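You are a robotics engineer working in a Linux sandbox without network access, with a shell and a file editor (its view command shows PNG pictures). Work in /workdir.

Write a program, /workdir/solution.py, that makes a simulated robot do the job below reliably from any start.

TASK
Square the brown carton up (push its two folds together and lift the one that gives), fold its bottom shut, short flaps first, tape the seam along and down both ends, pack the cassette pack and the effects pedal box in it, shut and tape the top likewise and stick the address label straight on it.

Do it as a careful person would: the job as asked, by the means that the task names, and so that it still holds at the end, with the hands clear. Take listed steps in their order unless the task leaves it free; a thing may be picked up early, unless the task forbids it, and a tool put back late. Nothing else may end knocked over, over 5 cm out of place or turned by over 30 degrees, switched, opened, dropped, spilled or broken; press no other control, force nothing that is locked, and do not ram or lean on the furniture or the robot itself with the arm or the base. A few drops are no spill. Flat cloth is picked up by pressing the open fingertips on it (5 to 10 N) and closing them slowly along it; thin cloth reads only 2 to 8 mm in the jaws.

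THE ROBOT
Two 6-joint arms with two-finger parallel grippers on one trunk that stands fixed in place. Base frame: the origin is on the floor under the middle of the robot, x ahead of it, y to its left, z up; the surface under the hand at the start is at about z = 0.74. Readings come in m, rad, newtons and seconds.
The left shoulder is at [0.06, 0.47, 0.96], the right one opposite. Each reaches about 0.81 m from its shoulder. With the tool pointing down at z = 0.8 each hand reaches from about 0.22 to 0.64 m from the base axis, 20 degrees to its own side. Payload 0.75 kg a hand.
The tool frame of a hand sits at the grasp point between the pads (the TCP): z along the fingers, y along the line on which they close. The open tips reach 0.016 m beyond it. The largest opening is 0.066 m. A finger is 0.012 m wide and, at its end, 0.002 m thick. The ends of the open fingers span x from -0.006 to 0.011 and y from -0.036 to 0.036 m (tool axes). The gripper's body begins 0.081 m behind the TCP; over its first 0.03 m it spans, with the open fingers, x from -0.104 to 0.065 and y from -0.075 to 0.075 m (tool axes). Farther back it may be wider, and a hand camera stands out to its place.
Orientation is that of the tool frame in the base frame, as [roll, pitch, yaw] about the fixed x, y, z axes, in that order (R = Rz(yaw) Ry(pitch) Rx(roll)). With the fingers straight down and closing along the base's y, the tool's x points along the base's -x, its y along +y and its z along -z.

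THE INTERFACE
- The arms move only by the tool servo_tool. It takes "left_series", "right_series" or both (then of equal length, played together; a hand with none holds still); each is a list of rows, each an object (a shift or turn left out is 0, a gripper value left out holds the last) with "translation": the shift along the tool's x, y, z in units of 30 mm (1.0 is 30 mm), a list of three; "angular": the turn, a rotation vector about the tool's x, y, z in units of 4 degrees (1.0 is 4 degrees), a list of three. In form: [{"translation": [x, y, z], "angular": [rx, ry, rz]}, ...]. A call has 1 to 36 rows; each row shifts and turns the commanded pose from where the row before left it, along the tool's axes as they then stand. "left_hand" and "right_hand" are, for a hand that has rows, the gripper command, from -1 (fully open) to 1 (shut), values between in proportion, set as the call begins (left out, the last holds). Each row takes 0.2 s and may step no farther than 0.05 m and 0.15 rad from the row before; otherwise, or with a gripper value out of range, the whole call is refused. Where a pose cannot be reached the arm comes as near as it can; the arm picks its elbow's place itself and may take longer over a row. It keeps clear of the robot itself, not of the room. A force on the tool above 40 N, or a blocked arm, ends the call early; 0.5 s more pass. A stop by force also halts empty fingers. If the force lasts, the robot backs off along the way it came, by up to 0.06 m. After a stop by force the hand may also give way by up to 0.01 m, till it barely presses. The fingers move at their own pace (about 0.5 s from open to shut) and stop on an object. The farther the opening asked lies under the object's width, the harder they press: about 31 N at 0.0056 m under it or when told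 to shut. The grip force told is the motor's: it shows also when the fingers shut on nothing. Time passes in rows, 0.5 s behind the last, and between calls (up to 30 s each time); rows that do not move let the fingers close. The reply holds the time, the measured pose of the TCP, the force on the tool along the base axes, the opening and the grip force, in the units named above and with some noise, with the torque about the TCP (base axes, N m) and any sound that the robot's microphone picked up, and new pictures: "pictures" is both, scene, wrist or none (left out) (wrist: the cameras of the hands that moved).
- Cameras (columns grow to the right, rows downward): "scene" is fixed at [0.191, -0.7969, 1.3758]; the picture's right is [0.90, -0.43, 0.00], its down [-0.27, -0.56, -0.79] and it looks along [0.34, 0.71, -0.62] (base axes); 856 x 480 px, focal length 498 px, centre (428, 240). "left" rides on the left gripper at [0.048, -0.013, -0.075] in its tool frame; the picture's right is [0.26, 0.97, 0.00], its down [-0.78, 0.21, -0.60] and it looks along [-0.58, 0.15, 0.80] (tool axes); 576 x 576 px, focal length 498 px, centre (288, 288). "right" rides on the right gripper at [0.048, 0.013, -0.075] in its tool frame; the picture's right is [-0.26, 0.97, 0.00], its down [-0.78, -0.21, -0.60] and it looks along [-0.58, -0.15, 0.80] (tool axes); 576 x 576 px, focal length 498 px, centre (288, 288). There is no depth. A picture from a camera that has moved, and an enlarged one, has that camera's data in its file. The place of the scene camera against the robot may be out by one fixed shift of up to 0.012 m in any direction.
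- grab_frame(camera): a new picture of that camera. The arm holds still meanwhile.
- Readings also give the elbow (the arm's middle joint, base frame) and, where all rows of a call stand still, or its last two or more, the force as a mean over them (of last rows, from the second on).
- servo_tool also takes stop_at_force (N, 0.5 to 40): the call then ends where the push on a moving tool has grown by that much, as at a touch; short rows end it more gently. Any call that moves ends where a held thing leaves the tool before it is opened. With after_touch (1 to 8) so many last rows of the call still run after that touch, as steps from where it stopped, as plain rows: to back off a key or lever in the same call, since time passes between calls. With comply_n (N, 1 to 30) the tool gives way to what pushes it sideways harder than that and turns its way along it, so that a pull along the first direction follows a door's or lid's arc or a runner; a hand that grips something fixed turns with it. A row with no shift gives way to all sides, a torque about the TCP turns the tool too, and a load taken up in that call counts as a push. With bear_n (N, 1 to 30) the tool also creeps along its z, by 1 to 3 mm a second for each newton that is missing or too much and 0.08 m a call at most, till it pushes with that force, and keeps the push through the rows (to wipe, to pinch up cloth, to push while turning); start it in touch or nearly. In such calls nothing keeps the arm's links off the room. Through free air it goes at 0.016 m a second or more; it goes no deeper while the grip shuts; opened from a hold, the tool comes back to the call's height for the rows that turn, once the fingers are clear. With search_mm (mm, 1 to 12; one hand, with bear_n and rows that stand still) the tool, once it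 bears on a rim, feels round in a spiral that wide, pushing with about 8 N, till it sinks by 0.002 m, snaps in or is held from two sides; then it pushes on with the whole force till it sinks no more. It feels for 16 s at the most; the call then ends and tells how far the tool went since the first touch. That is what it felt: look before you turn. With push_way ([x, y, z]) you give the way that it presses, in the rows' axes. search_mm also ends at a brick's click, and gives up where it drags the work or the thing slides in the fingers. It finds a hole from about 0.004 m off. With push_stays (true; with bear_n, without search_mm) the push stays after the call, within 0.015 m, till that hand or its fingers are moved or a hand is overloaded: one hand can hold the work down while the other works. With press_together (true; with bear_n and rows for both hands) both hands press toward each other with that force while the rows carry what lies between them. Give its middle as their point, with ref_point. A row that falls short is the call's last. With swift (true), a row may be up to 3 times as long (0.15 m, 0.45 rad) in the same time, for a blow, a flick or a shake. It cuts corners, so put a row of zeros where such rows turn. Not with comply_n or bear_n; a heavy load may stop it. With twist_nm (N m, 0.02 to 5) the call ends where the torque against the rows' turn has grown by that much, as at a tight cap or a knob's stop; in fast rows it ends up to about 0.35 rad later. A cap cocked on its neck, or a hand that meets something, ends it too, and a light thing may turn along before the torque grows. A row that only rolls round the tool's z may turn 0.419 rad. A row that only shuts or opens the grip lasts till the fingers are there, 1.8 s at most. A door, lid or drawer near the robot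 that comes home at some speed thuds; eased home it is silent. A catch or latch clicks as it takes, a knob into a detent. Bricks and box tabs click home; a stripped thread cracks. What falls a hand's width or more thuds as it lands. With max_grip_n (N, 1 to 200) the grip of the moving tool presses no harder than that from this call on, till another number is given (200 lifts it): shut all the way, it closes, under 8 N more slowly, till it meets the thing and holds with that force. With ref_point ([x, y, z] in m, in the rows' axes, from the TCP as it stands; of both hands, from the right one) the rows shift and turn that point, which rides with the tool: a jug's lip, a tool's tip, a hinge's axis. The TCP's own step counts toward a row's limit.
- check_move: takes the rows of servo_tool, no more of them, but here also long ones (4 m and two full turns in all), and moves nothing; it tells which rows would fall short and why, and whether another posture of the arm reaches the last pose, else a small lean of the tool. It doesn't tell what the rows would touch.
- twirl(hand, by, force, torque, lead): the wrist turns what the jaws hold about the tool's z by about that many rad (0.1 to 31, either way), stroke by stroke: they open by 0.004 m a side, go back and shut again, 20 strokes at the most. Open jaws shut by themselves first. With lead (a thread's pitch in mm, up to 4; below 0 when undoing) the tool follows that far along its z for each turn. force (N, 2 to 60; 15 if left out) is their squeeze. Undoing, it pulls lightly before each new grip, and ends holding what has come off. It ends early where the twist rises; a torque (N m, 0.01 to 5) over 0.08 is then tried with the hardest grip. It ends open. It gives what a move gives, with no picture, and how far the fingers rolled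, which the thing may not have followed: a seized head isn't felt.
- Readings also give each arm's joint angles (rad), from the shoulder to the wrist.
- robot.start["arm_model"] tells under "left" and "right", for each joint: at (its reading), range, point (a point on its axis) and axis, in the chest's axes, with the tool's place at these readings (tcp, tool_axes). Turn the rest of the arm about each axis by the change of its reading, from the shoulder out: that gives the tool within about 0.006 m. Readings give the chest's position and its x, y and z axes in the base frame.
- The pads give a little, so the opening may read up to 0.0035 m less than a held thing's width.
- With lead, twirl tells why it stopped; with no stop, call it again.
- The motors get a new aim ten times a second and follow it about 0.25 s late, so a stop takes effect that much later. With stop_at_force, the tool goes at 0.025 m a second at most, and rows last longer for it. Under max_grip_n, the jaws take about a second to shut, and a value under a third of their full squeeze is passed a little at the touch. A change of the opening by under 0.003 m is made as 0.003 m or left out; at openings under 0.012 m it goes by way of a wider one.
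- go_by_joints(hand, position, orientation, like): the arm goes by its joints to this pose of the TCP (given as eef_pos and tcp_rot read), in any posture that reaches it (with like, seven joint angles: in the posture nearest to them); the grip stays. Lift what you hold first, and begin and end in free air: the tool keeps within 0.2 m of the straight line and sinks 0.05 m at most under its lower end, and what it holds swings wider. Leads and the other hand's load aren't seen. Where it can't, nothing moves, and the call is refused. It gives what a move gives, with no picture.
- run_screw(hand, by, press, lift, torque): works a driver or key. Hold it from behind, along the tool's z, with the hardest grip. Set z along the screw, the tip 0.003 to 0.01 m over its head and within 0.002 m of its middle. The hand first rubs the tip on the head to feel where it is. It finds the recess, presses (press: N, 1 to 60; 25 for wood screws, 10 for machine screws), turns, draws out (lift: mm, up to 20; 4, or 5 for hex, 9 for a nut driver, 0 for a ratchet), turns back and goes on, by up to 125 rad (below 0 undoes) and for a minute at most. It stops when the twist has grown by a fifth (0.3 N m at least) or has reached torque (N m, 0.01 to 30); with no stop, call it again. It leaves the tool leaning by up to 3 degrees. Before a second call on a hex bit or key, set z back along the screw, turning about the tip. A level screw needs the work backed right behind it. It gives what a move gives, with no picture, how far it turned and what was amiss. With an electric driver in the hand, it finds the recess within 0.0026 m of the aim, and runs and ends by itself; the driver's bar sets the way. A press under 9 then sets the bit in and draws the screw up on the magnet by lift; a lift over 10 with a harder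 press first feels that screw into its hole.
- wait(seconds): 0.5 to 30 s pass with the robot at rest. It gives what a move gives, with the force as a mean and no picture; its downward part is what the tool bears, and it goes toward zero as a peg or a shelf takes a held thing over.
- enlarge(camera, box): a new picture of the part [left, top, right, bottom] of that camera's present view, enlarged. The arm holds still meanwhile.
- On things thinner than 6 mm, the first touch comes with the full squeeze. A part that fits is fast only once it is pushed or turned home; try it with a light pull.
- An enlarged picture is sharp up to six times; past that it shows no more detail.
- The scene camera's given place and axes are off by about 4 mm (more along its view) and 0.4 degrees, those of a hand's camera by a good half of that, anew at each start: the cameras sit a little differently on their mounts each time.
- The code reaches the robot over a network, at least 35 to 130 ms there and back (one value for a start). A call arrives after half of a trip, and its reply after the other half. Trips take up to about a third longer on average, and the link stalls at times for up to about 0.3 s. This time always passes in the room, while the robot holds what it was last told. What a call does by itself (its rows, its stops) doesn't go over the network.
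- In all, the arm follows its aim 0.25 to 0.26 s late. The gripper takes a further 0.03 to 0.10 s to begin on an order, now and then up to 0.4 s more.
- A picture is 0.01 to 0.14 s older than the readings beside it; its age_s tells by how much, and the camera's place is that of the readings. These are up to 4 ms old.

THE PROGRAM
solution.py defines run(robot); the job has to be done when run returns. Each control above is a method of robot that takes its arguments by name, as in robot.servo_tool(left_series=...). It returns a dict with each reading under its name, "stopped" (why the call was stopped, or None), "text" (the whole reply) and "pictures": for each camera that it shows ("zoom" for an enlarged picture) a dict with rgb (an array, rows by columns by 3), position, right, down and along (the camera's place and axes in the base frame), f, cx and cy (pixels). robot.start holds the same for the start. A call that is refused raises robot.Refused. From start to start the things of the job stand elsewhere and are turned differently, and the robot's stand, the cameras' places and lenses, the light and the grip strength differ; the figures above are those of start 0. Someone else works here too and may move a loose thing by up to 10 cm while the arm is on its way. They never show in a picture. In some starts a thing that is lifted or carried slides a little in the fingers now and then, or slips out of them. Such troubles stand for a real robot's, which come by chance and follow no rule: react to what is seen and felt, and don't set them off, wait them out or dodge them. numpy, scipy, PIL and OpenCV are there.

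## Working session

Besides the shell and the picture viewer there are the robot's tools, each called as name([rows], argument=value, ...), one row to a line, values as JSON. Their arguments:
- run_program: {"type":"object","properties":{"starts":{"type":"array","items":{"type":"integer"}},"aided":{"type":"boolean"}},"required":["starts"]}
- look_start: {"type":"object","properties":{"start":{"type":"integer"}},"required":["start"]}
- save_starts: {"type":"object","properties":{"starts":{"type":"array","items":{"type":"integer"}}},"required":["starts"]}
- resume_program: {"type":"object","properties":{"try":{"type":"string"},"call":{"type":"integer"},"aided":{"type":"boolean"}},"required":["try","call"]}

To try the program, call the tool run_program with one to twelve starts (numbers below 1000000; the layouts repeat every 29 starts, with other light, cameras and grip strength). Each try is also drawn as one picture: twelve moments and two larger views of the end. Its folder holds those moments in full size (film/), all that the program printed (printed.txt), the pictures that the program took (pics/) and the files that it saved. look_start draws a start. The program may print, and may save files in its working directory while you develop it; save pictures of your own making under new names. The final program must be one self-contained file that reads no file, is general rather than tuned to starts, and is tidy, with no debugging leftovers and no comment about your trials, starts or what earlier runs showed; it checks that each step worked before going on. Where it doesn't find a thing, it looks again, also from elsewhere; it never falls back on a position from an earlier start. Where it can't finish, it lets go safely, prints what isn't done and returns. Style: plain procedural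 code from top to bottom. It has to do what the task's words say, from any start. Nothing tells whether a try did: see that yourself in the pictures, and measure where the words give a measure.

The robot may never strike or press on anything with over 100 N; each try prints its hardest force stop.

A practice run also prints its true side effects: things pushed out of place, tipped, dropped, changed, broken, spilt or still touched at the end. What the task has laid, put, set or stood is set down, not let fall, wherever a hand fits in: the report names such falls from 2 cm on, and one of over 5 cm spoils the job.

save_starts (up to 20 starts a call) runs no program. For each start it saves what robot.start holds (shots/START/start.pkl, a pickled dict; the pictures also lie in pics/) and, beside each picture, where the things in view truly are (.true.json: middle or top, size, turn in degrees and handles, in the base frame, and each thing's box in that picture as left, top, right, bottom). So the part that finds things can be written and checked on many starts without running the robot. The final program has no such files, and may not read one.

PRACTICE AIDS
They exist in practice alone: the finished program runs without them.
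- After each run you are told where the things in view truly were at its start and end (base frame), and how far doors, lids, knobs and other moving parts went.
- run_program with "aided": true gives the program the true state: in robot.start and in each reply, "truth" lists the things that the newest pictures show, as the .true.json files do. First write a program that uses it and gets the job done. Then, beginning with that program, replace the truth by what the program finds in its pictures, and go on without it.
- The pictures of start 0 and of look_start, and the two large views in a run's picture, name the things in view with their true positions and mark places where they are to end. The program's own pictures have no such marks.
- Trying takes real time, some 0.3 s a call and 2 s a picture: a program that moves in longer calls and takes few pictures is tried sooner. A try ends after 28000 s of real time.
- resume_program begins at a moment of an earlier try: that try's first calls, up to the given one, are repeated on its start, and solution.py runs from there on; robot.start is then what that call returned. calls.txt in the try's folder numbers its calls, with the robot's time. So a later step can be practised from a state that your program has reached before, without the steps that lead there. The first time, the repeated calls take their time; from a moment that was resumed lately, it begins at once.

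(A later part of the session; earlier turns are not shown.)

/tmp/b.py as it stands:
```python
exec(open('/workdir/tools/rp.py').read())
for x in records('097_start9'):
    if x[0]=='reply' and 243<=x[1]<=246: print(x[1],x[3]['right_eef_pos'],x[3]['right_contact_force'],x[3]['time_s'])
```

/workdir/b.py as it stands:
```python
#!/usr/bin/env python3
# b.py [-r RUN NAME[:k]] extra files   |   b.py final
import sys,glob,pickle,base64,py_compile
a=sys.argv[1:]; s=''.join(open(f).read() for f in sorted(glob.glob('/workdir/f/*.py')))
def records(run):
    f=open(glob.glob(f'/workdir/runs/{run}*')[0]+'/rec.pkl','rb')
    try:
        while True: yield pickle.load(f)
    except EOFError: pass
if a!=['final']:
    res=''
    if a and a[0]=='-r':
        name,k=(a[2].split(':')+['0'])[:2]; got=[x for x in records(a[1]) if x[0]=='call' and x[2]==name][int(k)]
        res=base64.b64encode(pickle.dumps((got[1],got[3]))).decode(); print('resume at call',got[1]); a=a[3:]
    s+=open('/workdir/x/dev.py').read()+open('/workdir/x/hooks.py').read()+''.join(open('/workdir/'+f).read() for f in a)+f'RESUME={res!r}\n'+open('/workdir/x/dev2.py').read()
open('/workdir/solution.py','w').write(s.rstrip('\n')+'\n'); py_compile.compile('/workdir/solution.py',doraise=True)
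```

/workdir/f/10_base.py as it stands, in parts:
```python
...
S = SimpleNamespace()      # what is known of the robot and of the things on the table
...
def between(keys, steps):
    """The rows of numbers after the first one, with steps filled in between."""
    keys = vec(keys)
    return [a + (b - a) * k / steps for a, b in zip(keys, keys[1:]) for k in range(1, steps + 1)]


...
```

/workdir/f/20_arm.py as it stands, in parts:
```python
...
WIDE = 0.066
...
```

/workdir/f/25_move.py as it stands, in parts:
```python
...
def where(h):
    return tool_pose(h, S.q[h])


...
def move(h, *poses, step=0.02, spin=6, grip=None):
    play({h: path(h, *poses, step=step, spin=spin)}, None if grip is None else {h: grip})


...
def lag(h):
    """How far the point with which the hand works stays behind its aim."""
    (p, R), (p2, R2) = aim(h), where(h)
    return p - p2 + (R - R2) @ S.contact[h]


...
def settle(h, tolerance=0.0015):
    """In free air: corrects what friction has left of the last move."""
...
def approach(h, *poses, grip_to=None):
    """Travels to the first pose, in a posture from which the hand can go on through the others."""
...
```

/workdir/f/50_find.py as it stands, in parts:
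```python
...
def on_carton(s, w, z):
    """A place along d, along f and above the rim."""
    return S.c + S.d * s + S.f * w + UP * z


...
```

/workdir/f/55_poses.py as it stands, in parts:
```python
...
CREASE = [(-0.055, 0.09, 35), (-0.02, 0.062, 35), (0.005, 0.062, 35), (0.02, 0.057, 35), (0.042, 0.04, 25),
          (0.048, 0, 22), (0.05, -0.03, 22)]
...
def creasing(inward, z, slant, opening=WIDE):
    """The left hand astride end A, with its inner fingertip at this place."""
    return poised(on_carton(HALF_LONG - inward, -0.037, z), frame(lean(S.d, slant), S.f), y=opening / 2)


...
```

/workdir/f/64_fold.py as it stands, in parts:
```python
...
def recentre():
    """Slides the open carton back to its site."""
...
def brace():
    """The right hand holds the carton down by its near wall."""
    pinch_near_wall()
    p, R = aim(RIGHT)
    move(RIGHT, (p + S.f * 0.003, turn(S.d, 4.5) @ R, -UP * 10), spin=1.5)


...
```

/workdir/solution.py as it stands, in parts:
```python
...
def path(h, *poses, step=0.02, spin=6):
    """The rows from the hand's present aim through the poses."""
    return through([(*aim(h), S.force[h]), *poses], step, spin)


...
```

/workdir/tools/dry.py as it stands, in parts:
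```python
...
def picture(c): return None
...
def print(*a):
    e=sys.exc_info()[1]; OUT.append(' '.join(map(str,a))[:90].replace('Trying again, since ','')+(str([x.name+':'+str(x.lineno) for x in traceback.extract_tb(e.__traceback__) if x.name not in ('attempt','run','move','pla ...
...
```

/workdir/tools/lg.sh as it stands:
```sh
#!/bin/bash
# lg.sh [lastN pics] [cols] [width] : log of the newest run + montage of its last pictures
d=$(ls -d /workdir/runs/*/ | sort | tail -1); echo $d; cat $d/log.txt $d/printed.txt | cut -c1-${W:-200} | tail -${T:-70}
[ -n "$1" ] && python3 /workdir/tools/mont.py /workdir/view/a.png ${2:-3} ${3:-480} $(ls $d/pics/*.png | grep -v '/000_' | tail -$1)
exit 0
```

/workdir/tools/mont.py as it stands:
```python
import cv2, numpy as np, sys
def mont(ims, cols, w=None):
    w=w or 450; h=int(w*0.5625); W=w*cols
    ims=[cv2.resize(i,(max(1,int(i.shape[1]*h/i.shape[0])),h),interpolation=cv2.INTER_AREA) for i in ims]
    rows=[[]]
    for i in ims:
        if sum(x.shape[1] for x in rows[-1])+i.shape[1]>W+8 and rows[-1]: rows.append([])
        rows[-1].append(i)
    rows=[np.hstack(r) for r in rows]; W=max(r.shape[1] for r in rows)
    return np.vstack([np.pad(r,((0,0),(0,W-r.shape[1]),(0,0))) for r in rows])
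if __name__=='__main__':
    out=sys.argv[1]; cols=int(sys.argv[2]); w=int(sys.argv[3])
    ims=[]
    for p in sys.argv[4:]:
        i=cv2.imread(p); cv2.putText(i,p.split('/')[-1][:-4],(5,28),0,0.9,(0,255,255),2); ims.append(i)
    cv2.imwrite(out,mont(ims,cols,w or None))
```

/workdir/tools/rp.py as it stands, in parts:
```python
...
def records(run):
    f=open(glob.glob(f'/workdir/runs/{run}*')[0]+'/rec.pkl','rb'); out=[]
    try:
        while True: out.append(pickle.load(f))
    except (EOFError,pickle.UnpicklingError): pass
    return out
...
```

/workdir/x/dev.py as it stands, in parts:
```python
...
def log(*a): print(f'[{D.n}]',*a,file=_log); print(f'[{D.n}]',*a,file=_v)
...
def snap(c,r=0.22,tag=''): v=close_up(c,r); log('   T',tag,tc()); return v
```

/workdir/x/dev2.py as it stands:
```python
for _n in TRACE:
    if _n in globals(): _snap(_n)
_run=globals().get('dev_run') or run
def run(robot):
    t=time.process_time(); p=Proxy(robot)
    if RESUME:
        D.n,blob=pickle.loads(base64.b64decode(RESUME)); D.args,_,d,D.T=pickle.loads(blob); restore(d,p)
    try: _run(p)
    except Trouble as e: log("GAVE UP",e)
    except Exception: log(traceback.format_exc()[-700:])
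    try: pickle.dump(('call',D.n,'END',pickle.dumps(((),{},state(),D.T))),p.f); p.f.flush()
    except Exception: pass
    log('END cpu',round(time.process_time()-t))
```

run_program(starts=[30,42,45,49], aided=true)

```text
start 30: the program ran to its end; ended at 348 s after 203 calls; force stops 1, the hardest at 40 N; side effects: none; picture: runs/107_start30/film.png
truly, at the start (base frame, m): cassette pack middle [0.419, -0.007, 0.775], turned 141.0 degrees; brown carton inside top [0.403, -0.275, 0.818], turned -16.0 degrees; effects pedal box middle [0.598, -0.044, 0.764], turned -58.0 degrees; address label middle [0.543, 0.196, 0.815], turned -116.0 degrees; brown carton left bottom flap middle [0.363, -0.306, 0.748], turned to 0.0 degrees (shut 90.0, open 0.0); brown carton front bottom flap middle [0.391, -0.318, 0.742], turned to 0.0 degrees (shut 90.0, open 0.0); brown carton left wall middle [0.386, -0.224, 0.748], turned to 2.0 degrees (shut 90.0, open 0.0); brown carton left top flap middle [0.41, -0.142, 0.748], turned to 0.0 degrees (shut 90.0, open 0.0); label feeder middle [0.567, 0.185, 0.777], turned -116.0 degrees; brown carton front top flap middle [0.44, -0.147, 0.742], turned to 0.0 degrees (shut 90.0, open 0.0); brown carton back bottom flap middle [0.535, -0.359, 0.751], turned to 0.0 degrees (shut 90.0, open 0.0); brown carton back wall middle [0.559, -0.274, 0.751], turned to 178.0 degrees (shut 90.0, open 0.0); red tape gun middle [0.531, -0.492, 0.769], turned 15.0 degrees; brown carton back top flap middle [0.584, -0.188, 0.751], turned to 0.0 degrees (shut 90.0, open 0.0)
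truly, at the end (base frame, m): brown carton middle [0.415, -0.232, 0.742], turned -16.0 degrees; cassette pack middle [0.348, 0.181, 0.775], turned 142.0 degrees; brown carton inside top [0.403, -0.275, 0.818], turned -16.0 degrees; effects pedal box middle [0.604, -0.053, 0.764], turned -56.0 degrees; address label middle [0.543, 0.196, 0.815], turned -116.0 degrees; red tape gun middle [0.531, -0.492, 0.769], turned 15.0 degrees; brown carton front bottom flap middle [0.391, -0.318, 0.742], turned to 0.0 degrees (shut 90.0, open 0.0); brown carton back bottom flap middle [0.535, -0.359, 0.751], turned to 0.0 degrees (shut 90.0, open 0.0); brown carton left bottom flap middle [0.363, -0.306, 0.748], turned to 0.0 degrees (shut 90.0, open 0.0); label feeder middle [0.567, 0.184, 0.777], turned -116.0 degrees
truly, parts that move: brown carton left bottom flap turns from 90 (shut) to 0 (open) degrees: 0 at the start, 0 to 0 on the way, 0 at the end; brown carton front bottom flap turns from 90 (shut) to 0 (open) degrees: 0 at the start, 0 to 0 on the way, 0 at the end; brown carton left wall turns from 90 (shut) to 0 (open) degrees: 2 at the start, 2 to 2 on the way, 2 at the end; brown carton left top flap turns from 90 (shut) to 0 (open) degrees: 0 at the start, 0 to 0 on the way, 0 at the end; brown carton front top flap turns from 90 (shut) to 0 (open) degrees: 0 at the start, 0 to 0 on the way, 0 at the end; brown carton back bottom flap turns from 90 (shut) to 0 (open) degrees: 0 at the start, 0 to 0 on the way, 0 at the end; brown carton back wall turns from 90 (shut) to 0 (open) degrees: 178 at the start, 178 to 178 on the way, 178 at the end; brown carton back top flap turns from 90 (shut) to 0 (open) degrees: 0 at the start, 0 to 0 on the way, 0 at the end
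Trying again, since a hand met something.
Trying again, since the effects pedal box is out of reach.
Trying again, since the effects pedal box is out of reach.
Stopped, since the effects pedal box is out of reach. Not done: squaring the carton up, shutting and taping the bottom, packing the goods, shutting and taping the top, sticking the label on.

start 42: the program ran to its end; ended at 1112 s after 699 calls; force stops 0; side effects: none; picture: runs/107_start42/film.png
truly, at the start (base frame, m): brown carton middle [0.345, -0.143, 0.742], turned -95.0 degrees; cassette pack middle [0.518, 0.017, 0.775], turned -8.0 degrees; brown carton inside top [0.301, -0.14, 0.818], turned -95.0 degrees; effects pedal box middle [0.327, 0.18, 0.764], turned -27.0 degrees; address label middle [0.47, 0.14, 0.815], turned -90.0 degrees; brown carton left bottom flap middle [0.263, -0.106, 0.748], turned to 0.0 degrees (shut 90.0, open 0.0); brown carton left wall middle [0.348, -0.113, 0.748], turned to 2.0 degrees (shut 90.0, open 0.0); label feeder middle [0.496, 0.14, 0.777], turned -90.0 degrees; brown carton front bottom flap middle [0.257, -0.136, 0.742], turned to 0.0 degrees (shut 90.0, open 0.0); brown carton back wall middle [0.333, -0.293, 0.751], turned to 178.0 degrees (shut 90.0, open 0.0); brown carton back bottom flap middle [0.244, -0.286, 0.751], turned to 0.0 degrees (shut 90.0, open 0.0); brown carton left top flap middle [0.432, -0.12, 0.748], turned to 0.0 degrees (shut 90.0, open 0.0); brown carton front top flap middle [0.434, -0.151, 0.742], turned to 0.0 degrees (shut 90.0, open 0.0); brown carton back top flap middle [0.421, -0.3, 0.751], turned to 0.0 degrees (shut 90.0, open 0.0)
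truly, at the end (base frame, m): brown carton middle [0.539, -0.037, 0.866], turned 86.0 degrees; cassette pack middle [0.561, -0.482, 0.775], turned -28.0 degrees; brown carton inside top [0.463, -0.031, 0.911], turned 86.0 degrees; effects pedal box middle [0.327, 0.18, 0.764], turned -27.0 degrees; address label middle [0.47, 0.14, 0.815], turned -90.0 degrees; red tape gun middle [0.397, -0.589, 0.769], turned 7.0 degrees; brown carton left wall middle [0.455, -0.137, 0.866], turned to 89.6 degrees (shut 90.0, open 0.0); brown carton left bottom flap middle [0.458, -0.099, 0.915], turned to 87.4 degrees (shut 90.0, open 0.0); label feeder middle [0.496, 0.14, 0.777], turned -90.0 degrees; brown carton right wall middle [0.47, 0.076, 0.866], turned to 89.6 degrees (shut 90.0, open 0.0)
truly, parts that move: brown carton left bottom flap turns from 90 (shut) to 0 (open) degrees: 0 at the start, 0 to 110.1 on the way, 87.4 at the end; brown carton left wall turns from 90 (shut) to 0 (open) degrees: 2 at the start, 2 to 133.9 on the way, 89.6 at the end; brown carton front bottom flap turns from 90 (shut) to 0 (open) degrees: 0 at the start, -0.6 to 90.3 on the way, 52.3 at the end; brown carton back wall turns from 90 (shut) to 0 (open) degrees: 178 at the start, 46.1 to 178 on the way, 90.4 at the end; brown carton back bottom flap turns from 90 (shut) to 0 (open) degrees: 0 at the start, -4.1 to 90.3 on the way, 53.3 at the end; brown carton left top flap turns from 90 (shut) to 0 (open) degrees: 0 at the start, 0 to 0 on the way, 0 at the end; brown carton front top flap turns from 90 (shut) to 0 (open) degrees: 0 at the start, 0 to 1.5 on the way, 1.4 at the end; brown carton back top flap turns from 90 (shut) to 0 (open) degrees: 0 at the start, -1.4 to 1.2 on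 the way, 0.8 at the end
Trying again, since a place is out of reach of the right hand.
Trying again, since a place is out of reach of the right hand.
Trying again, since a place is out of reach of the right hand.
Trying again, since a place is out of reach of the right hand.
Trying again, since a place is out of reach of the right hand.
Trying again, since a place is out of reach of the right hand.
Trying again, since a place is out of reach of the right hand.
Stopped, since a place is out of reach of the right hand. Not done: shutting and taping the bottom, packing the goods, shutting and taping the top, sticking the label on.

start 45: the program ran to its end; ended at 764 s after 473 calls; force stops 0; side effects: none; picture: runs/107_start45/film.png
truly, at the start (base frame, m): cassette pack middle [0.603, 0.185, 0.775], turned -106.0 degrees; brown carton inside top [0.493, -0.147, 0.818], turned -121.0 degrees; effects pedal box middle [0.376, 0.123, 0.764], turned 49.0 degrees; address label middle [0.509, 0.039, 0.815], turned -99.0 degrees; brown carton back bottom flap middle [0.377, -0.253, 0.751], turned to 0.0 degrees (shut 90.0, open 0.0); brown carton back wall middle [0.453, -0.299, 0.751], turned to 178.0 degrees (shut 90.0, open 0.0); label feeder middle [0.535, 0.035, 0.777], turned -99.0 degrees; brown carton front bottom flap middle [0.455, -0.124, 0.742], turned to 0.0 degrees (shut 90.0, open 0.0); brown carton left bottom flap middle [0.474, -0.101, 0.748], turned to 0.0 degrees (shut 90.0, open 0.0); brown carton left wall middle [0.547, -0.145, 0.748], turned to 2.0 degrees (shut 90.0, open 0.0); brown carton back top flap middle [0.529, -0.345, 0.751], turned to 0.0 degrees (shut 90.0, open 0.0); brown carton front top flap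 middle [0.607, -0.217, 0.742], turned to 0.0 degrees (shut 90.0, open 0.0); brown carton left top flap middle [0.619, -0.189, 0.748], turned to 0.0 degrees (shut 90.0, open 0.0)
truly, at the end (base frame, m): brown carton middle [0.502, -0.105, 0.866], turned 130.0 degrees; cassette pack middle [0.603, 0.185, 0.775], turned -106.0 degrees; brown carton inside top [0.443, -0.154, 0.911], turned 130.0 degrees; effects pedal box middle [0.376, 0.123, 0.764], turned 49.0 degrees; address label middle [0.509, 0.039, 0.815], turned -99.0 degrees; red tape gun middle [0.548, -0.629, 0.769], turned 5.0 degrees; brown carton left wall middle [0.509, -0.234, 0.866], turned to 87.7 degrees (shut 90.0, open 0.0); brown carton left bottom flap middle [0.486, -0.204, 0.913], turned to 90.0 degrees (shut 90.0, open 0.0); brown carton back wall middle [0.38, -0.198, 0.866], turned to 92.3 degrees (shut 90.0, open 0.0); brown carton back bottom flap middle [0.409, -0.174, 0.917], turned to 90.3 degrees (shut 90.0, open 0.0)
truly, parts that move: brown carton back bottom flap turns from 90 (shut) to 0 (open) degrees: 0 at the start, -3.3 to 90.3 on the way, 90.3 at the end; brown carton back wall turns from 90 (shut) to 0 (open) degrees: 178 at the start, 48.2 to 178 on the way, 92.3 at the end; brown carton front bottom flap turns from 90 (shut) to 0 (open) degrees: 0 at the start, -1.2 to 90.3 on the way, 90.3 at the end; brown carton left bottom flap turns from 90 (shut) to 0 (open) degrees: 0 at the start, 0 to 106.5 on the way, 90 at the end; brown carton left wall turns from 90 (shut) to 0 (open) degrees: 2 at the start, 2 to 131.8 on the way, 87.7 at the end; brown carton back top flap turns from 90 (shut) to 0 (open) degrees: 0 at the start, -0.1 to 1.5 on the way, 1.5 at the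 end; brown carton front top flap turns from 90 (shut) to 0 (open) degrees: 0 at the start, 0 to 2.3 on the way, 0.9 at the end; brown carton left top flap turns from 90 (shut) to 0 (open) degrees: 0 at the start, 0 to 0 on the way, 0 at the end
Trying again, since no camera can see that part of the carton.
Trying again, since the long flaps do not lie flat.
Trying again, since the long flaps do not lie flat.
Trying again, since the long flaps do not lie flat.
Stopped, since the long flaps do not lie flat. Not done: shutting and taping the bottom, packing the goods, shutting and taping the top, sticking the label on.

start 49: the program ran to its end; ended at 530 s after 301 calls; force stops 1, the hardest at 40 N; side effects: post carton right top is still touched; picture: runs/107_start49/film.png
truly, at the start (base frame, m): brown carton middle [0.41, -0.121, 0.742], turned -75.0 degrees; cassette pack middle [0.416, 0.067, 0.775], turned -4.0 degrees; brown carton inside top [0.367, -0.132, 0.818], turned -75.0 degrees; effects pedal box middle [0.381, 0.193, 0.764], turned 47.0 degrees; address label middle [0.56, 0.03, 0.815], turned -85.0 degrees; brown carton left bottom flap middle [0.32, -0.114, 0.748], turned to 0.0 degrees (shut 90.0, open 0.0); brown carton front bottom flap middle [0.324, -0.144, 0.742], turned to 0.0 degrees (shut 90.0, open 0.0); brown carton left wall middle [0.402, -0.092, 0.748], turned to 2.0 degrees (shut 90.0, open 0.0); label feeder middle [0.586, 0.033, 0.777], turned -85.0 degrees; brown carton left top flap middle [0.485, -0.07, 0.748], turned to 0.0 degrees (shut 90.0, open 0.0); brown carton back bottom flap middle [0.363, -0.289, 0.751], turned to 0.0 degrees (shut 90.0, open 0.0); brown carton back wall middle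 [0.449, -0.266, 0.751], turned to 178.0 degrees (shut 90.0, open 0.0); brown carton front top flap middle [0.496, -0.098, 0.742], turned to 0.0 degrees (shut 90.0, open 0.0); brown carton back top flap middle [0.535, -0.243, 0.751], turned to 0.0 degrees (shut 90.0, open 0.0)
truly, at the end (base frame, m): brown carton middle [0.354, 0.136, 0.792], turned 153.0 degrees; cassette pack middle [0.48, 0.144, 0.775], turned 37.0 degrees; address label middle [0.56, 0.03, 0.815], turned -85.0 degrees; brown carton back bottom flap middle [0.331, 0.199, 0.957], turned to -0.6 degrees (shut 90.0, open 0.0); brown carton right bottom flap middle [0.264, 0.251, 0.863], turned to -1.0 degrees (shut 90.0, open 0.0); red tape gun middle [0.43, -0.551, 0.769], turned 8.0 degrees; brown carton front bottom flap middle [0.388, 0.215, 0.814], turned to -1.2 degrees (shut 90.0, open 0.0); brown carton left bottom flap middle [0.452, 0.156, 0.907], turned to -0.3 degrees (shut 90.0, open 0.0); brown carton back wall middle [0.297, 0.12, 0.934], turned to 95.7 degrees (shut 90.0, open 0.0); brown carton right wall middle [0.232, 0.175, 0.842], turned to 84.3 degrees (shut 90.0, open 0.0); brown carton left wall middle [0.418, 0.081, 0.885], turned to 84.3 degrees (shut 90.0, open 0.0)
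truly, parts that move: brown carton left bottom flap turns from 90 (shut) to 0 (open) degrees: 0 at the start, -0.3 to 0.3 on the way, -0.3 at the end; brown carton front bottom flap turns from 90 (shut) to 0 (open) degrees: 0 at the start, -2.8 to 0 on the way, -1.2 at the end; brown carton left wall turns from 90 (shut) to 0 (open) degrees: 2 at the start, 2 to 134 on the way, 84.3 at the end; brown carton left top flap turns from 90 (shut) to 0 (open) degrees: 0 at the start, 0 to 0 on the way, 0 at the end; brown carton back bottom flap turns from 90 (shut) to 0 (open) degrees: 0 at the start, -2.1 to 3 on the way, -0.6 at the end; brown carton back wall turns from 90 (shut) to 0 (open) degrees: 178 at the start, 46 to 178 on the way, 95.7 at the end; brown carton front top flap turns from 90 (shut) to 0 (open) degrees: 0 at the start, 0 to 6.1 on the way, 1.3 at the end; brown carton back top flap turns from 90 (shut) to 0 (open) degrees: 0 at the start, -2 to 0 on the way, -0.6 at the end
Trying again, since a hand met something.
Trying again, since a hand met something.
Trying again, since a hand met something.
Stopped, since the carton was not found. Not done: shutting and taping the bottom, packing the goods, shutting and taping the top, sticking the label on.
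```

```bash
cd /workdir; for s in 30 49; do echo == $s; sed -n '/choose_site/,$p' runs/107_start$s/log.txt | cut -c1-190; done
```

```text
== 30
[135] > choose_site
[135]       site [  0.45  -0.15 124.  ] edges 0.264 0.308 car [4.8 2.4 0.2] cas [ 3.   0.9 -0.1] eff [3.2 3.  1.2] lab [ 2.6  2.9 -1.3] tap [4.8 3.2 0.4]
[135] > open_carton
[135]  > square_up
[135]   > lay_out
[135]       place eff None 3 [  0.444   0.138 -55.064]
[135]       place cas None 25 [  0.35    0.183 -37.365]
[135]    > carry cassette pack
[140]       see cassette [  0.423  -0.005 -38.95 ] err [4.1 1.8 0.1] q0.45
[155]       see cassette [  0.352   0.184 -37.863] err [4.1 3.5 0.1] q0.27
[157]       place eff None 2 [  0.434   0.225 -57.681]
[157]    > carry effects pedal box
[163]       see effects  [  0.599  -0.04  -56.543] err [0.6 4.2 1.5] q0.30
[175]   !! servo_tool stopped in row 2 (left hand): the force on the tool passed its limit a
[175]      TROUBLE a hand met something ['set_down:1883', 'move:411', 'play:2555', 'play:395', 'was_stopped:361']
[175]  > let_go
[188]       see effects  [  0.608  -0.049 -56.451] err [ 4.1  3.8 -0.5] q0.25
[191]  > check_table
[193]       see carton [  0.42   -0.23  -15.858] err [4.7 2.3 0.1] q0.32
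[193]  > square_up
[193]   > lay_out
[193]    TROUBLE the effects pedal box is out of reach ['lay_out:1986', 'make_room:1908', 'new_place:2604', 'new_place:1786']
[193]  > let_go
[195]  > check_table
[197]       see carton [  0.419  -0.23  -15.815] err [4.1 2.2 0.2] q0.33
[197]  > square_up
[197]   > lay_out
[197]    TROUBLE the effects pedal box is out of reach ['lay_out:1986', 'make_room:1908', 'new_place:2604', 'new_place:1786']
[197]  > let_go
[199]  > check_table
[201]       see carton [  0.419  -0.23  -15.759] err [4.2 2.2 0.2] q0.33
[201]  > square_up
[201]   > lay_out
[201]    TROUBLE the effects pedal box is out of reach ['lay_out:1986', 'make_room:1908', 'new_place:2604', 'new_place:1786']
[201] GAVE 
[201] > let_go
[203] END cpu 126
== 49
[125] > choose_site
[125]       site [  0.45  -0.15 124.  ] edges 0.216 0.304 car [-0.5  2.6  0.2] cas [-1.1  3.3 -0.6] eff [-1.   3.2  0.3] lab [0.6 3.4 1.7] tap [0.  1.  0.4]
[125] > open_carton
[125]  > square_up
[125]   > lay_out
[125]       place cas None 28 [ 0.479  0.148 37.012]
[125]    > carry cassette pack
[130]       see cassette [ 0.416  0.07  -4.393] err [-0.5  2.5 -0.4] q0.33
[145]       see cassette [ 0.48   0.147 37.475] err [-0.5  3.   0.5] q0.38
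[152]       see carton [  0.41   -0.119 -74.625] err [0.3 1.8 0.4] q0.30
[157]       see carton [   0.427   -0.18  -110.858] err [-0.1  1.4  0.1] q0.26
[161]       see carton [   0.426   -0.179 -110.922] err [-1.   1.9  0.1] q0.26
[166]       see carton [   0.427   -0.18  -111.608] err [-0.3  1.2 -0.6] q0.26
[170]       see carton [   0.427   -0.179 -111.379] err [-0.   1.5 -0.4] q0.26
[175]       see carton [   0.427   -0.18  -112.183] err [ 0.4  1.9 -0.2] q0.26
[177]   > pin_lower_flap
[183]       see carton [   0.426   -0.179 -112.029] err [-0.7  2.8 -0. ] q0.29
[186]       feel left [0.  0.  1.6] lag [-0.2  0.3 -0.1]
[191]   > lift_fold
[196]       see carton [   0.433   -0.183 -112.875] err [-0.2  3.   0.1] q0.26
[199]       feel right [0.  0.  0.6] lag [ 0.7  0.6 -0.1]
[202]       angle 55.7 over 120 q0.26 err [1. 4.] -0 z0.742 tilt0 lw54 
[206]       angle 77.9 over 120 q0.28 err [-3.  1.] -0 z0.742 tilt0 lw76 
[210]       angle 86.3 over 127.8 q0.26 err [-1.  3.] -0 z0.742 tilt0 lw86 
[214]       angle 91.7 over 130.2 q0.24 err [-2.  2.] -0 z0.742 tilt0 lw91 
[220]       carton [ 0.434 -0.182] [-112.   92.] q0.24 err [-1.  1.] -0 z0.742 tilt0 lw91 
[220]  > stand_up
[227]       carton [ 0.433 -0.182] [-112.   92.] q0.18 err [-2.  1.] -0 z0.742 tilt0 lw91 
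[242]       carton [ 0.455 -0.15 ] [124.  -2.  -0.  -1.  -1.   1.] q0.22 err [-0.  4.] 0 z0.866 tilt90 lw89 f0 l0 b0 r0
[242] > shut_and_tape
[242]  > fold_end_a
[242]   > recentre
[242]   > brace
[246]       carton [ 0.455 -0.151] [124.  -1.   0.  -2.  -1.  -0.] q0.23 err [-1.  3.] 0 z0.866 tilt90 lw89 f0 l0 b0 r0
[257]   !! servo_tool stopped in row 17 (left hand): the force on the tool passed its limit 
[257]   TROUBLE a hand met something ['fold_end_a:2144', 'move:411', 'play:2555', 'play:395', 'was_stopped:361']
[257]  > let_go
[263]   !! servo_tool stopped in row 3 (left hand): the arm was blocked; the commanded pose 
[263]   TROUBLE a hand met something ['let_go:1931', 'draw_out:1948', 'back_off:1236', 'move:411', 'play:2555', 'play:395', 'was_stopped:361']
[263]  > let_go
[270]   !! servo_tool stopped in row 3 (left hand): the arm was blocked; the commanded pose 
[270]   TROUBLE a hand met something ['let_go:1931', 'draw_out:1948', 'back_off:1236', 'move:411', 'play:2555', 'play:395', 'was_stopped:361']
[270]  > let_go
[285]  > check_table
[295]    TROUBLE the carton was not found ['look_at_carton:1329']
[295] GAVE 
[295] > let_go
[301] END cpu 138
```

```bash
cd /workdir && grep -E '^\[(24[6-9]|25[0-9]|26[0-4])\]' runs/107_start49/verbose.txt | cut -c1-200; echo; grep -E '^\[(16[3-9]|17[0-6])\]' runs/107_start30/verbose.txt | cut -c1-200; ls runs/107_start49/film runs/107_start49/pics | tail -40 | tr '\n' ' '; grep -E '^ *(25[5-9]|26[0-3])\b' runs/107_start49/calls.txt | cut -c1-150
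```

```text
[246]       carton [ 0.455 -0.151] [124.  -1.   0.  -2.  -1.  -0.] q0.23 err [-1.  3.] 0 z0.866 tilt90 lw89 f0 l0 b0 r0
[247]     pinch_near_wall 2100 r [ 0.417 -0.231  1.018] lag [-0.1 -0.4  0.8] F [0. 0. 0.] [0. 1. 2.] w 39.5
[248]     settle 464 r [ 0.417 -0.231  1.018] lag [-0.1 -0.2  1.3] F [0. 0. 0.] [0. 1. 2.] w 39.5
[249]     pinch_near_wall 2102 r [ 0.418 -0.231  0.922] lag [-1.4 -0.7  0.3] F [0. 0. 0.] [0. 0. 2.] w 39.5
[250]     close_on 1848 r [ 0.418 -0.231  0.921] lag [-1.3 -0.3  1.1] F [0. 0. 0.] [-1. -2.  5.] w 2.6
[251]     brace 2126 r [ 0.419 -0.23   0.921] lag [0.  0.7 0.8] F [  0.   0. -10.] [-6. -2.  5.] w 3.1
[252]     approach 529 l [0.393 0.471 1.043] lag [ 3.6 -1.2 -2.2] F [0. 0. 0.] [-0.  0. -2.] w 66.0
[255]     fold_end_a 2142 l [ 0.333 -0.037  0.969] lag [0.1 0.  0.2] F [0. 0. 0.] [-3.  6. -1.] w 66.0
[256]     settle 464 l [ 0.333 -0.038  0.969] lag [-0.1  0.6 -0.1] F [0. 0. 0.] [-4.  5. -1.] w 66.0
[257]   !! servo_tool stopped in row 17 (left hand): the force on the tool passed its limit 
[257]     fold_end_a 2144 l [ 0.375 -0.088  0.966] lag [0. 0. 0.] F [0. 0. 0.] [ 2. -5.  6.] w 65.5
[257]   TROUBLE a hand met something ['fold_end_a:2144', 'move:411', 'play:2555', 'play:395', 'was_stopped:361']
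[257]  > let_go
[258]     let_go 1920 l [ 0.375 -0.088  0.966] lag [-0.1 -0.1 -0.1] F [0. 0. 0.] [ 3. -6.  7.] w 65.8
[259]     let_go 1920 r [ 0.435 -0.253  0.921] lag [-0.1 -0.1 -0.1] F [0. 0. 0.] [ 3. -2. -0.] w 3.1
[260]     let_go 1930 l [ 0.375 -0.088  0.966] lag [-0.  -0.3 -0.1] F [0. 0. 0.] [ 3. -6.  5.] w 65.8
[261]     back_off 1236 l [ 0.369 -0.077  0.969] lag [-0.2 -2.8 19.9] F [0. 0. 0.] [ 7. -8. -4.] w 65.8
[262]     back_off 1236 l [ 0.365 -0.07   0.971] lag [-2.5 -1.2 40.5] F [0. 0. 0.] [ 13. -22.  -3.] w 66.0
[263]   !! servo_tool stopped in row 3 (left hand): the arm was blocked; the commanded pose 
[263]     back_off 1236 l [ 0.36  -0.064  0.972] lag [0. 0. 0.] F [0. 0. 0.] [ 2. -3.  0.] w 65.5
[263]   TROUBLE a hand met something ['let_go:1931', 'draw_out:1948', 'back_off:1236', 'move:411', 'play:2555', 'play:395', 'was_stopped:361']
[263]  > let_go
[264]     let_go 1920 l [ 0.36  -0.064  0.971] lag [-0.1  0.2  0.2] F [0. 0. 0.] [ 2. -1.  1.] w 65.8

[163]       see effects  [  0.599  -0.04  -56.543] err [0.6 4.2 1.5] q0.30
[164]     pick 1858 l [ 0.59  -0.027  0.81 ] lag [-0.5  0.7 -2.3] F [0. 0. 0.] [ 2. -1.  2.] w 66.0
[165]     settle 464 l [ 0.59  -0.027  0.81 ] lag [-0.4  0.6 -1.9] F [0. 0. 0.] [ 2. -1.  2.] w 66.0
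[166]     settle 471 l [ 0.589 -0.026  0.807] lag [ 0.4 -0.1  1. ] F [0. 0. 0.] [-1.  0.  2.] w 66.0
[167]     pick 1860 l [ 0.588 -0.026  0.772] lag [1.3 0.2 0.9] F [0. 0. 0.] [-6.  4.  4.] w 66.0
[168]     close_on 1848 l [ 0.589 -0.028  0.773] lag [ 0.5  2.1 -0.4] F [0. 0. 0.] [-3.  1.  6.] w 50.2
[168]     > set_down left
[169]     haul 1873 l [0.426 0.238 0.873] lag [-0.5  0.6  0.1] F [0. 0. 0.] [ 5. -2. -5.] w 50.2
[170]     set_down 1881 l [0.426 0.238 0.795] lag [-1.3  1.2 -7.1] F [0. 0. 0.] [-16.  12.  19.] w 49.7
[171]     settle 464 l [0.427 0.238 0.795] lag [-1.7  1.4 -7.2] F [0. 0. 0.] [-15.  11.  18.] w 49.7
[172]     settle 471 l [0.427 0.237 0.795] lag [-1.9  2.  -6.8] F [0. 0. 0.] [-16.  12.  23.] w 49.7
[173]     settle 471 l [0.427 0.237 0.794] lag [-2.2  2.2 -6.5] F [0. 0. 0.] [-18.  12.  27.] w 49.7
[174]     settle 471 l [0.428 0.236 0.793] lag [-3.1  2.6 -5.4] F [0. 0. 0.] [-19.  12.  31.] w 49.4
[175]   !! servo_tool stopped in row 2 (left hand): the force on the tool passed its limit a
[175]     set_down 1883 l [0.428 0.236 0.792] lag [0. 0. 0.] F [0. 0. 0.] [-4.  3.  4.] w 49.4
[175]      TROUBLE a hand met something ['set_down:1883', 'move:411', 'play:2555', 'play:395', 'was_stopped:361']
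[175]  > let_go
[176]     let_go 1920 l [0.428 0.236 0.792] lag [ 0.2  0.  -0. ] F [0. 0. 0.] [-3.  3.  4.] w 49.4
204_zoom.json 204_zoom.png 212_left.json 212_left.png 213_zoom.json 213_zoom.png 226_right.json 226_right.png 227_zoom.json 227_zoom.png 233_zoom.json 233_zoom.png 239_zoom.json 239_zoom.png 244_zoom.json 244_zoom.png 249_zoom.json 249_zoom.png 255_zoom.json 255_zoom.png 262_right.json 262_right.png 263_zoom.json 263_zoom.png 278_right.json 278_right.png 279_zoom.json 279_zoom.png 282_right.json 282_right.png 283_zoom.json 283_zoom.png 325_scene.json 325_scene.png 326_zoom.json 326_zoom.png 331_left.json 331_left.png 336_right.json 336_right.png 255 414.7 s servo_tool
256 415.7 s servo_tool
257 416.6 s servo_tool
258 417.6 s servo_tool
259 418.8 s servo_tool
260 419.9 s servo_tool
261 421.4 s servo_tool
262 422.4 s servo_tool
263 423.4 s servo_tool
```

View /workdir/runs/107_start49/film.png

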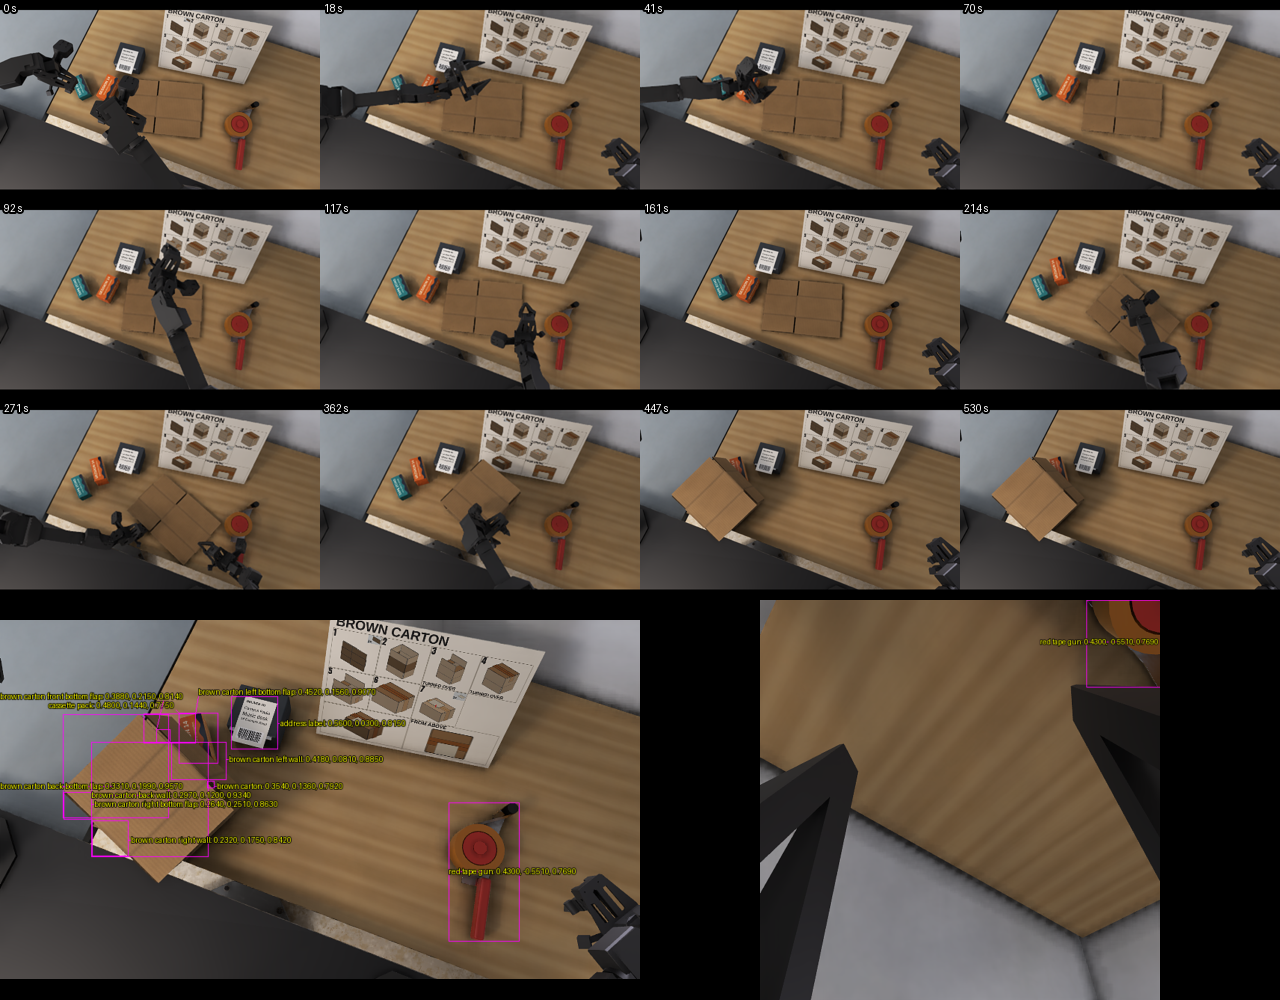

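```bash
cd /workdir && grep -E 'off ' runs/107_start*/log.txt | cut -c1-150; cat > x/a.py <<'EOF'
def dev_run(robot):
    recentre(); brace()
    approach(LEFT, *(creasing(*key) for key in CREASE), grip_to=WIDE)
    move(LEFT, creasing(*CREASE[1]))
    settle(LEFT)
    keys=between(CREASE[1:], 4)
    for k in range(0,20,2):
        try: move(LEFT, *(creasing(*key) for key in keys[k:k+2]))
        except Trouble as e: log('stop',k); k=99
        v=picture(LEFT); snap(on_carton(0.09,-0.03,0.04),0.11,str(keys[min(k+1,19)])); log(where(LEFT)[0],lag(LEFT)*1000,S.reply['left_contact_force'],where(RIGHT)[0])
        if k==99: break
EOF
./b.py -r 107_start49 fold_end_a x/a.py
```

```text
runs/107_start30/log.txt:[132]   off [ 0.3 -0.   0.5  0.  -1.  -3.7] [-0.   0.3 -0.1  0.8 -1.5  0.4]
runs/107_start42/log.txt:[122]   off [-0.2 -0.2  0.   0.7 -1.   3. ] [ 0.5  0.1 -0.4 -1.4 -0.5  5. ]
runs/107_start45/log.txt:[122]   off [ 2.2 -0.3  0.  -3.5  2.6  2.3] [-0.4  0.3 -0.5  3.3 -1.6 -1.3]
runs/107_start49/log.txt:[122]   off [-1.3  0.1 -0.3  4.1  1.   1.3] [ 0.1 -0.3  0.1  0.2  0.4 -0.9]
resume at call 242
```

resume_program(try="107_start49", call=242, aided=true)

```text
start 49: the program ran to its end; ended at 420 s after 32 calls; force stops 1, the hardest at 40 N; side effects: post carton back is still touched; post carton right bottom is still touched; post carton back bottom is still touched; picture: runs/108_start49/film.png
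truly, at the start (base frame, m): brown carton middle [0.41, -0.121, 0.742], turned -75.0 degrees; cassette pack middle [0.416, 0.067, 0.775], turned -4.0 degrees; brown carton inside top [0.367, -0.132, 0.818], turned -75.0 degrees; effects pedal box middle [0.381, 0.193, 0.764], turned 47.0 degrees; address label middle [0.56, 0.03, 0.815], turned -85.0 degrees; brown carton left bottom flap middle [0.32, -0.114, 0.748], turned to 0.0 degrees (shut 90.0, open 0.0); brown carton front bottom flap middle [0.324, -0.144, 0.742], turned to 0.0 degrees (shut 90.0, open 0.0); brown carton left wall middle [0.402, -0.092, 0.748], turned to 2.0 degrees (shut 90.0, open 0.0); label feeder middle [0.586, 0.033, 0.777], turned -85.0 degrees; brown carton left top flap middle [0.485, -0.07, 0.748], turned to 0.0 degrees (shut 90.0, open 0.0); brown carton back bottom flap middle [0.363, -0.289, 0.751], turned to 0.0 degrees (shut 90.0, open 0.0); brown carton back wall middle [0.449, -0.266, 0.751], turned to 178.0 degrees (shut 90.0, open 0.0); brown carton front top flap middle [0.496, -0.098, 0.742], turned to 0.0 degrees (shut 90.0, open 0.0); brown carton back top flap middle [0.535, -0.243, 0.751], turned to 0.0 degrees (shut 90.0, open 0.0)
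truly, at the end (base frame, m): brown carton middle [0.554, -0.163, 0.867], turned 123.0 degrees; cassette pack middle [0.48, 0.144, 0.775], turned 37.0 degrees; brown carton inside top [0.49, -0.204, 0.911], turned 123.0 degrees; effects pedal box middle [0.381, 0.193, 0.764], turned 47.0 degrees; address label middle [0.56, 0.03, 0.815], turned -85.0 degrees; brown carton back bottom flap middle [0.414, -0.219, 0.955], turned to 4.0 degrees (shut 90.0, open 0.0); brown carton right bottom flap middle [0.426, -0.103, 0.951], turned to 1.8 degrees (shut 90.0, open 0.0); brown carton back wall middle [0.412, -0.221, 0.867], turned to 100.8 degrees (shut 90.0, open 0.0); brown carton left bottom flap middle [0.54, -0.282, 0.952], turned to 0.2 degrees (shut 90.0, open 0.0); brown carton left wall middle [0.54, -0.282, 0.867], turned to 79.2 degrees (shut 90.0, open 0.0); brown carton right wall middle [0.426, -0.102, 0.866], turned to 79.2 degrees (shut 90.0, open 0.0); brown carton back top flap middle [0.412, -0.221, 0.778], turned to -0.1 degrees (shut 90.0, open 0.0); brown carton front bottom flap middle [0.554, -0.163, 0.955], turned to 0.0 degrees (shut 90.0, open 0.0); brown carton left top flap middle [0.54, -0.282, 0.782], turned to 0.0 degrees (shut 90.0, open 0.0); brown carton right top flap middle [0.426, -0.102, 0.782], turned to -0.0 degrees (shut 90.0, open 0.0); brown carton front top flap middle [0.554, -0.164, 0.778], turned to 1.4 degrees (shut 90.0, open 0.0)
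truly, parts that move: brown carton left bottom flap turns from 90 (shut) to 0 (open) degrees: 0 at the start, 0 to 0.3 on the way, 0.2 at the end; brown carton front bottom flap turns from 90 (shut) to 0 (open) degrees: 0 at the start, -0.5 to 0 on the way, 0 at the end; brown carton left wall turns from 90 (shut) to 0 (open) degrees: 2 at the start, 2 to 134.3 on the way, 79.2 at the end; brown carton left top flap turns from 90 (shut) to 0 (open) degrees: 0 at the start, 0 to 0 on the way, 0 at the end; brown carton back bottom flap turns from 90 (shut) to 0 (open) degrees: 0 at the start, 0 to 4.5 on the way, 4 at the end; brown carton back wall turns from 90 (shut) to 0 (open) degrees: 178 at the start, 45.7 to 178 on the way, 100.8 at the end; brown carton front top flap turns from 90 (shut) to 0 (open) degrees: 0 at the start, -0.1 to 2.3 on the way, 1.4 at the end; brown carton back top flap turns from 90 (shut) to 0 (open) degrees: 0 at the start, -0.2 to 0 on the way, -0.1 at the end
```

```bash
cd /workdir; W=220 tools/lg.sh; python3 tools/mont.py view/a.png 4 390 $(ls runs/108*/pics/*.png | grep -v /000_ | tail -16 | sed -n '1p;2p;3p;4p;7p;8p;13p;14p;15p;16p')
```

```text
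/workdir/runs/108_start49/
[242] > recentre
[242] > brace
[246]       carton [ 0.454 -0.151] [124.  -1.   0.  -2.  -1.   0.] q0.24 err [-1.  3.] 1 z0.866 tilt90 lw90 f0 l0 b0 r0
[259]    T [-0.007  0.062 35.   ] [0.522, -0.109, 0.866] yaw 124.0 tilt 90 bb=4 bt=0 bw=91 fb=0 ft=2 lb=0 lt=0 lw=89 rb=0 rt=0 rw=89
[259] [ 0.34  -0.045  0.968] [ 0.141 -0.884  0.689] [-3.3, 6.4, -1.9] [ 0.417 -0.229  0.921]
[262]    T [ 0.005  0.062 35.   ] [0.529, -0.119, 0.866] yaw 123.0 tilt 90 bb=4 bt=0 bw=94 fb=0 ft=2 lb=0 lt=0 lw=86 rb=2 rt=0 rw=86
[262] [ 0.346 -0.054  0.97 ] [ 0.872 -3.191 -0.338] [-6.7, 14.0, 1.0] [ 0.419 -0.232  0.921]
[265]    T [ 0.013  0.059 35.   ] [0.539, -0.138, 0.866] yaw 123.0 tilt 90 bb=4 bt=0 bw=101 fb=0 ft=1 lb=0 lt=0 lw=79 rb=2 rt=0 rw=79
[265] [ 0.35 -0.06  0.97] [ 0.351 -2.617 -3.032] [-8.8, 16.2, 0.4] [ 0.421 -0.235  0.921]
[268]    T [ 0.02   0.057 35.   ] [0.548, -0.161, 0.866] yaw 123.0 tilt 90 bb=4 bt=0 bw=109 fb=0 ft=0 lb=0 lt=0 lw=71 rb=1 rt=0 rw=71
[268] [ 0.354 -0.066  0.97 ] [ 0.53  -3.104 -5.441] [-10.0, 17.6, 3.0] [ 0.423 -0.237  0.921]
[271]    T [ 0.031  0.049 30.   ] [0.555, -0.175, 0.866] yaw 123.0 tilt 90 bb=4 bt=0 bw=111 fb=0 ft=2 lb=0 lt=0 lw=69 rb=1 rt=0 rw=69
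[271] [ 0.362 -0.076  0.972] [ -0.827  -2.243 -13.534] [-13.2, 24.5, 5.4] [ 0.429 -0.246  0.921]
[272]   !! servo_tool stopped in row 2 (left hand): the force on the tool passed its limit a
[272] stop 10
[274]    T [ 0.05 -0.03 22.  ] [0.554, -0.163, 0.867] yaw 123.0 tilt 90 bb=4 bt=0 bw=101 fb=0 ft=1 lb=0 lt=0 lw=79 rb=2 rt=0 rw=79
[274] [ 0.367 -0.083  0.976] [0. 0. 0.] [2.0, -4.0, 5.8] [ 0.435 -0.258  0.922]
[274] END cpu 2
```

View /workdir/view/a.png

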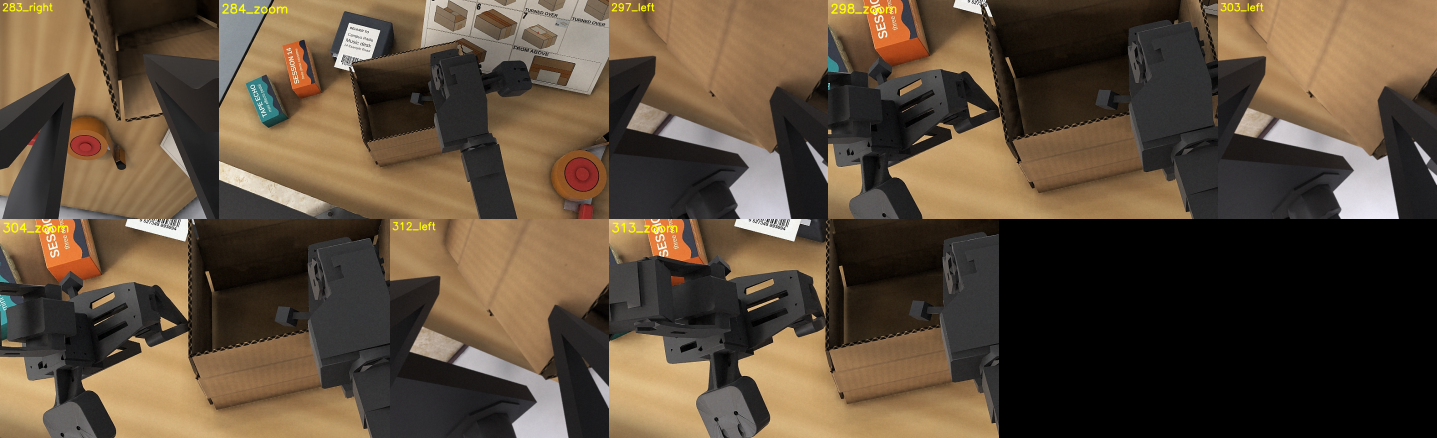

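```bash
cd /workdir && cat > /tmp/h2.py <<'EOF'
exec(open('/workdir/tools/rp.py').read())
for d in sorted(glob.glob('/workdir/runs/09[0-9]_*')+glob.glob('/workdir/runs/10*')):
    if not os.path.exists(d+'/rec.pkl'): continue
    R=records(os.path.basename(d))
    br=[x[1] for x in R if x[0]=='call' and x[2]=='brace']
    for b in br:
        out=[]
        for x in R:
            if x[0]=='reply' and b<x[1]<b+48 and x[3].get('truth'):
                T={t['name']:t for t in x[3]['truth']}
                g=lambda k:T.get('brown carton '+k,{}).get('now')
                c=T.get('brown carton')
                if c and x[2]=='enlarge': e='bottom' if c['centre'][2]>0.83 else 'top'; out.append(f"{x[1]}: f{g('front '+e+' flap')} b{g('back '+e+' flap')} r{g('right '+e+' flap')} lw{g('left wall')} t{c['tilt']} w{x[3]['right_width']} F{x[3]['right_gripper_force']}")
        print(os.path.basename(d),b,' | '.join(out[:3]))
EOF
python3 /tmp/h2.py; grep -n "4\.5" -r bak/01/64_fold.py; grep -ln "4\.5" runs/*/solution.py | head -3
```

```text
31:    move(RIGHT, (p + S.f * 0.003, turn(S.d, 4.5) @ R, -UP * 10), spin=1.5)
runs/097_start20/solution.py
runs/097_start9/solution.py
runs/098_start20/solution.pyTraceback (most recent call last):
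  File "/tmp/h2.py", line 13, in <module>
    if c and x[2]=='enlarge': e='bottom' if c['centre'][2]>0.83 else 'top'; out.append(f"{x[1]}: f{g('front '+e+' flap')} b{g('back '+e+' flap')} r{g('right '+e+' flap')} lw{g('left wall')} t{c['tilt']} w{x[3]['right_width']} F{x[3]['right_gripper_force']}")
                                                                                                                                                                                                             ~~~~^^^^^^^^^^^^^^^
KeyError: 'right_width'
```

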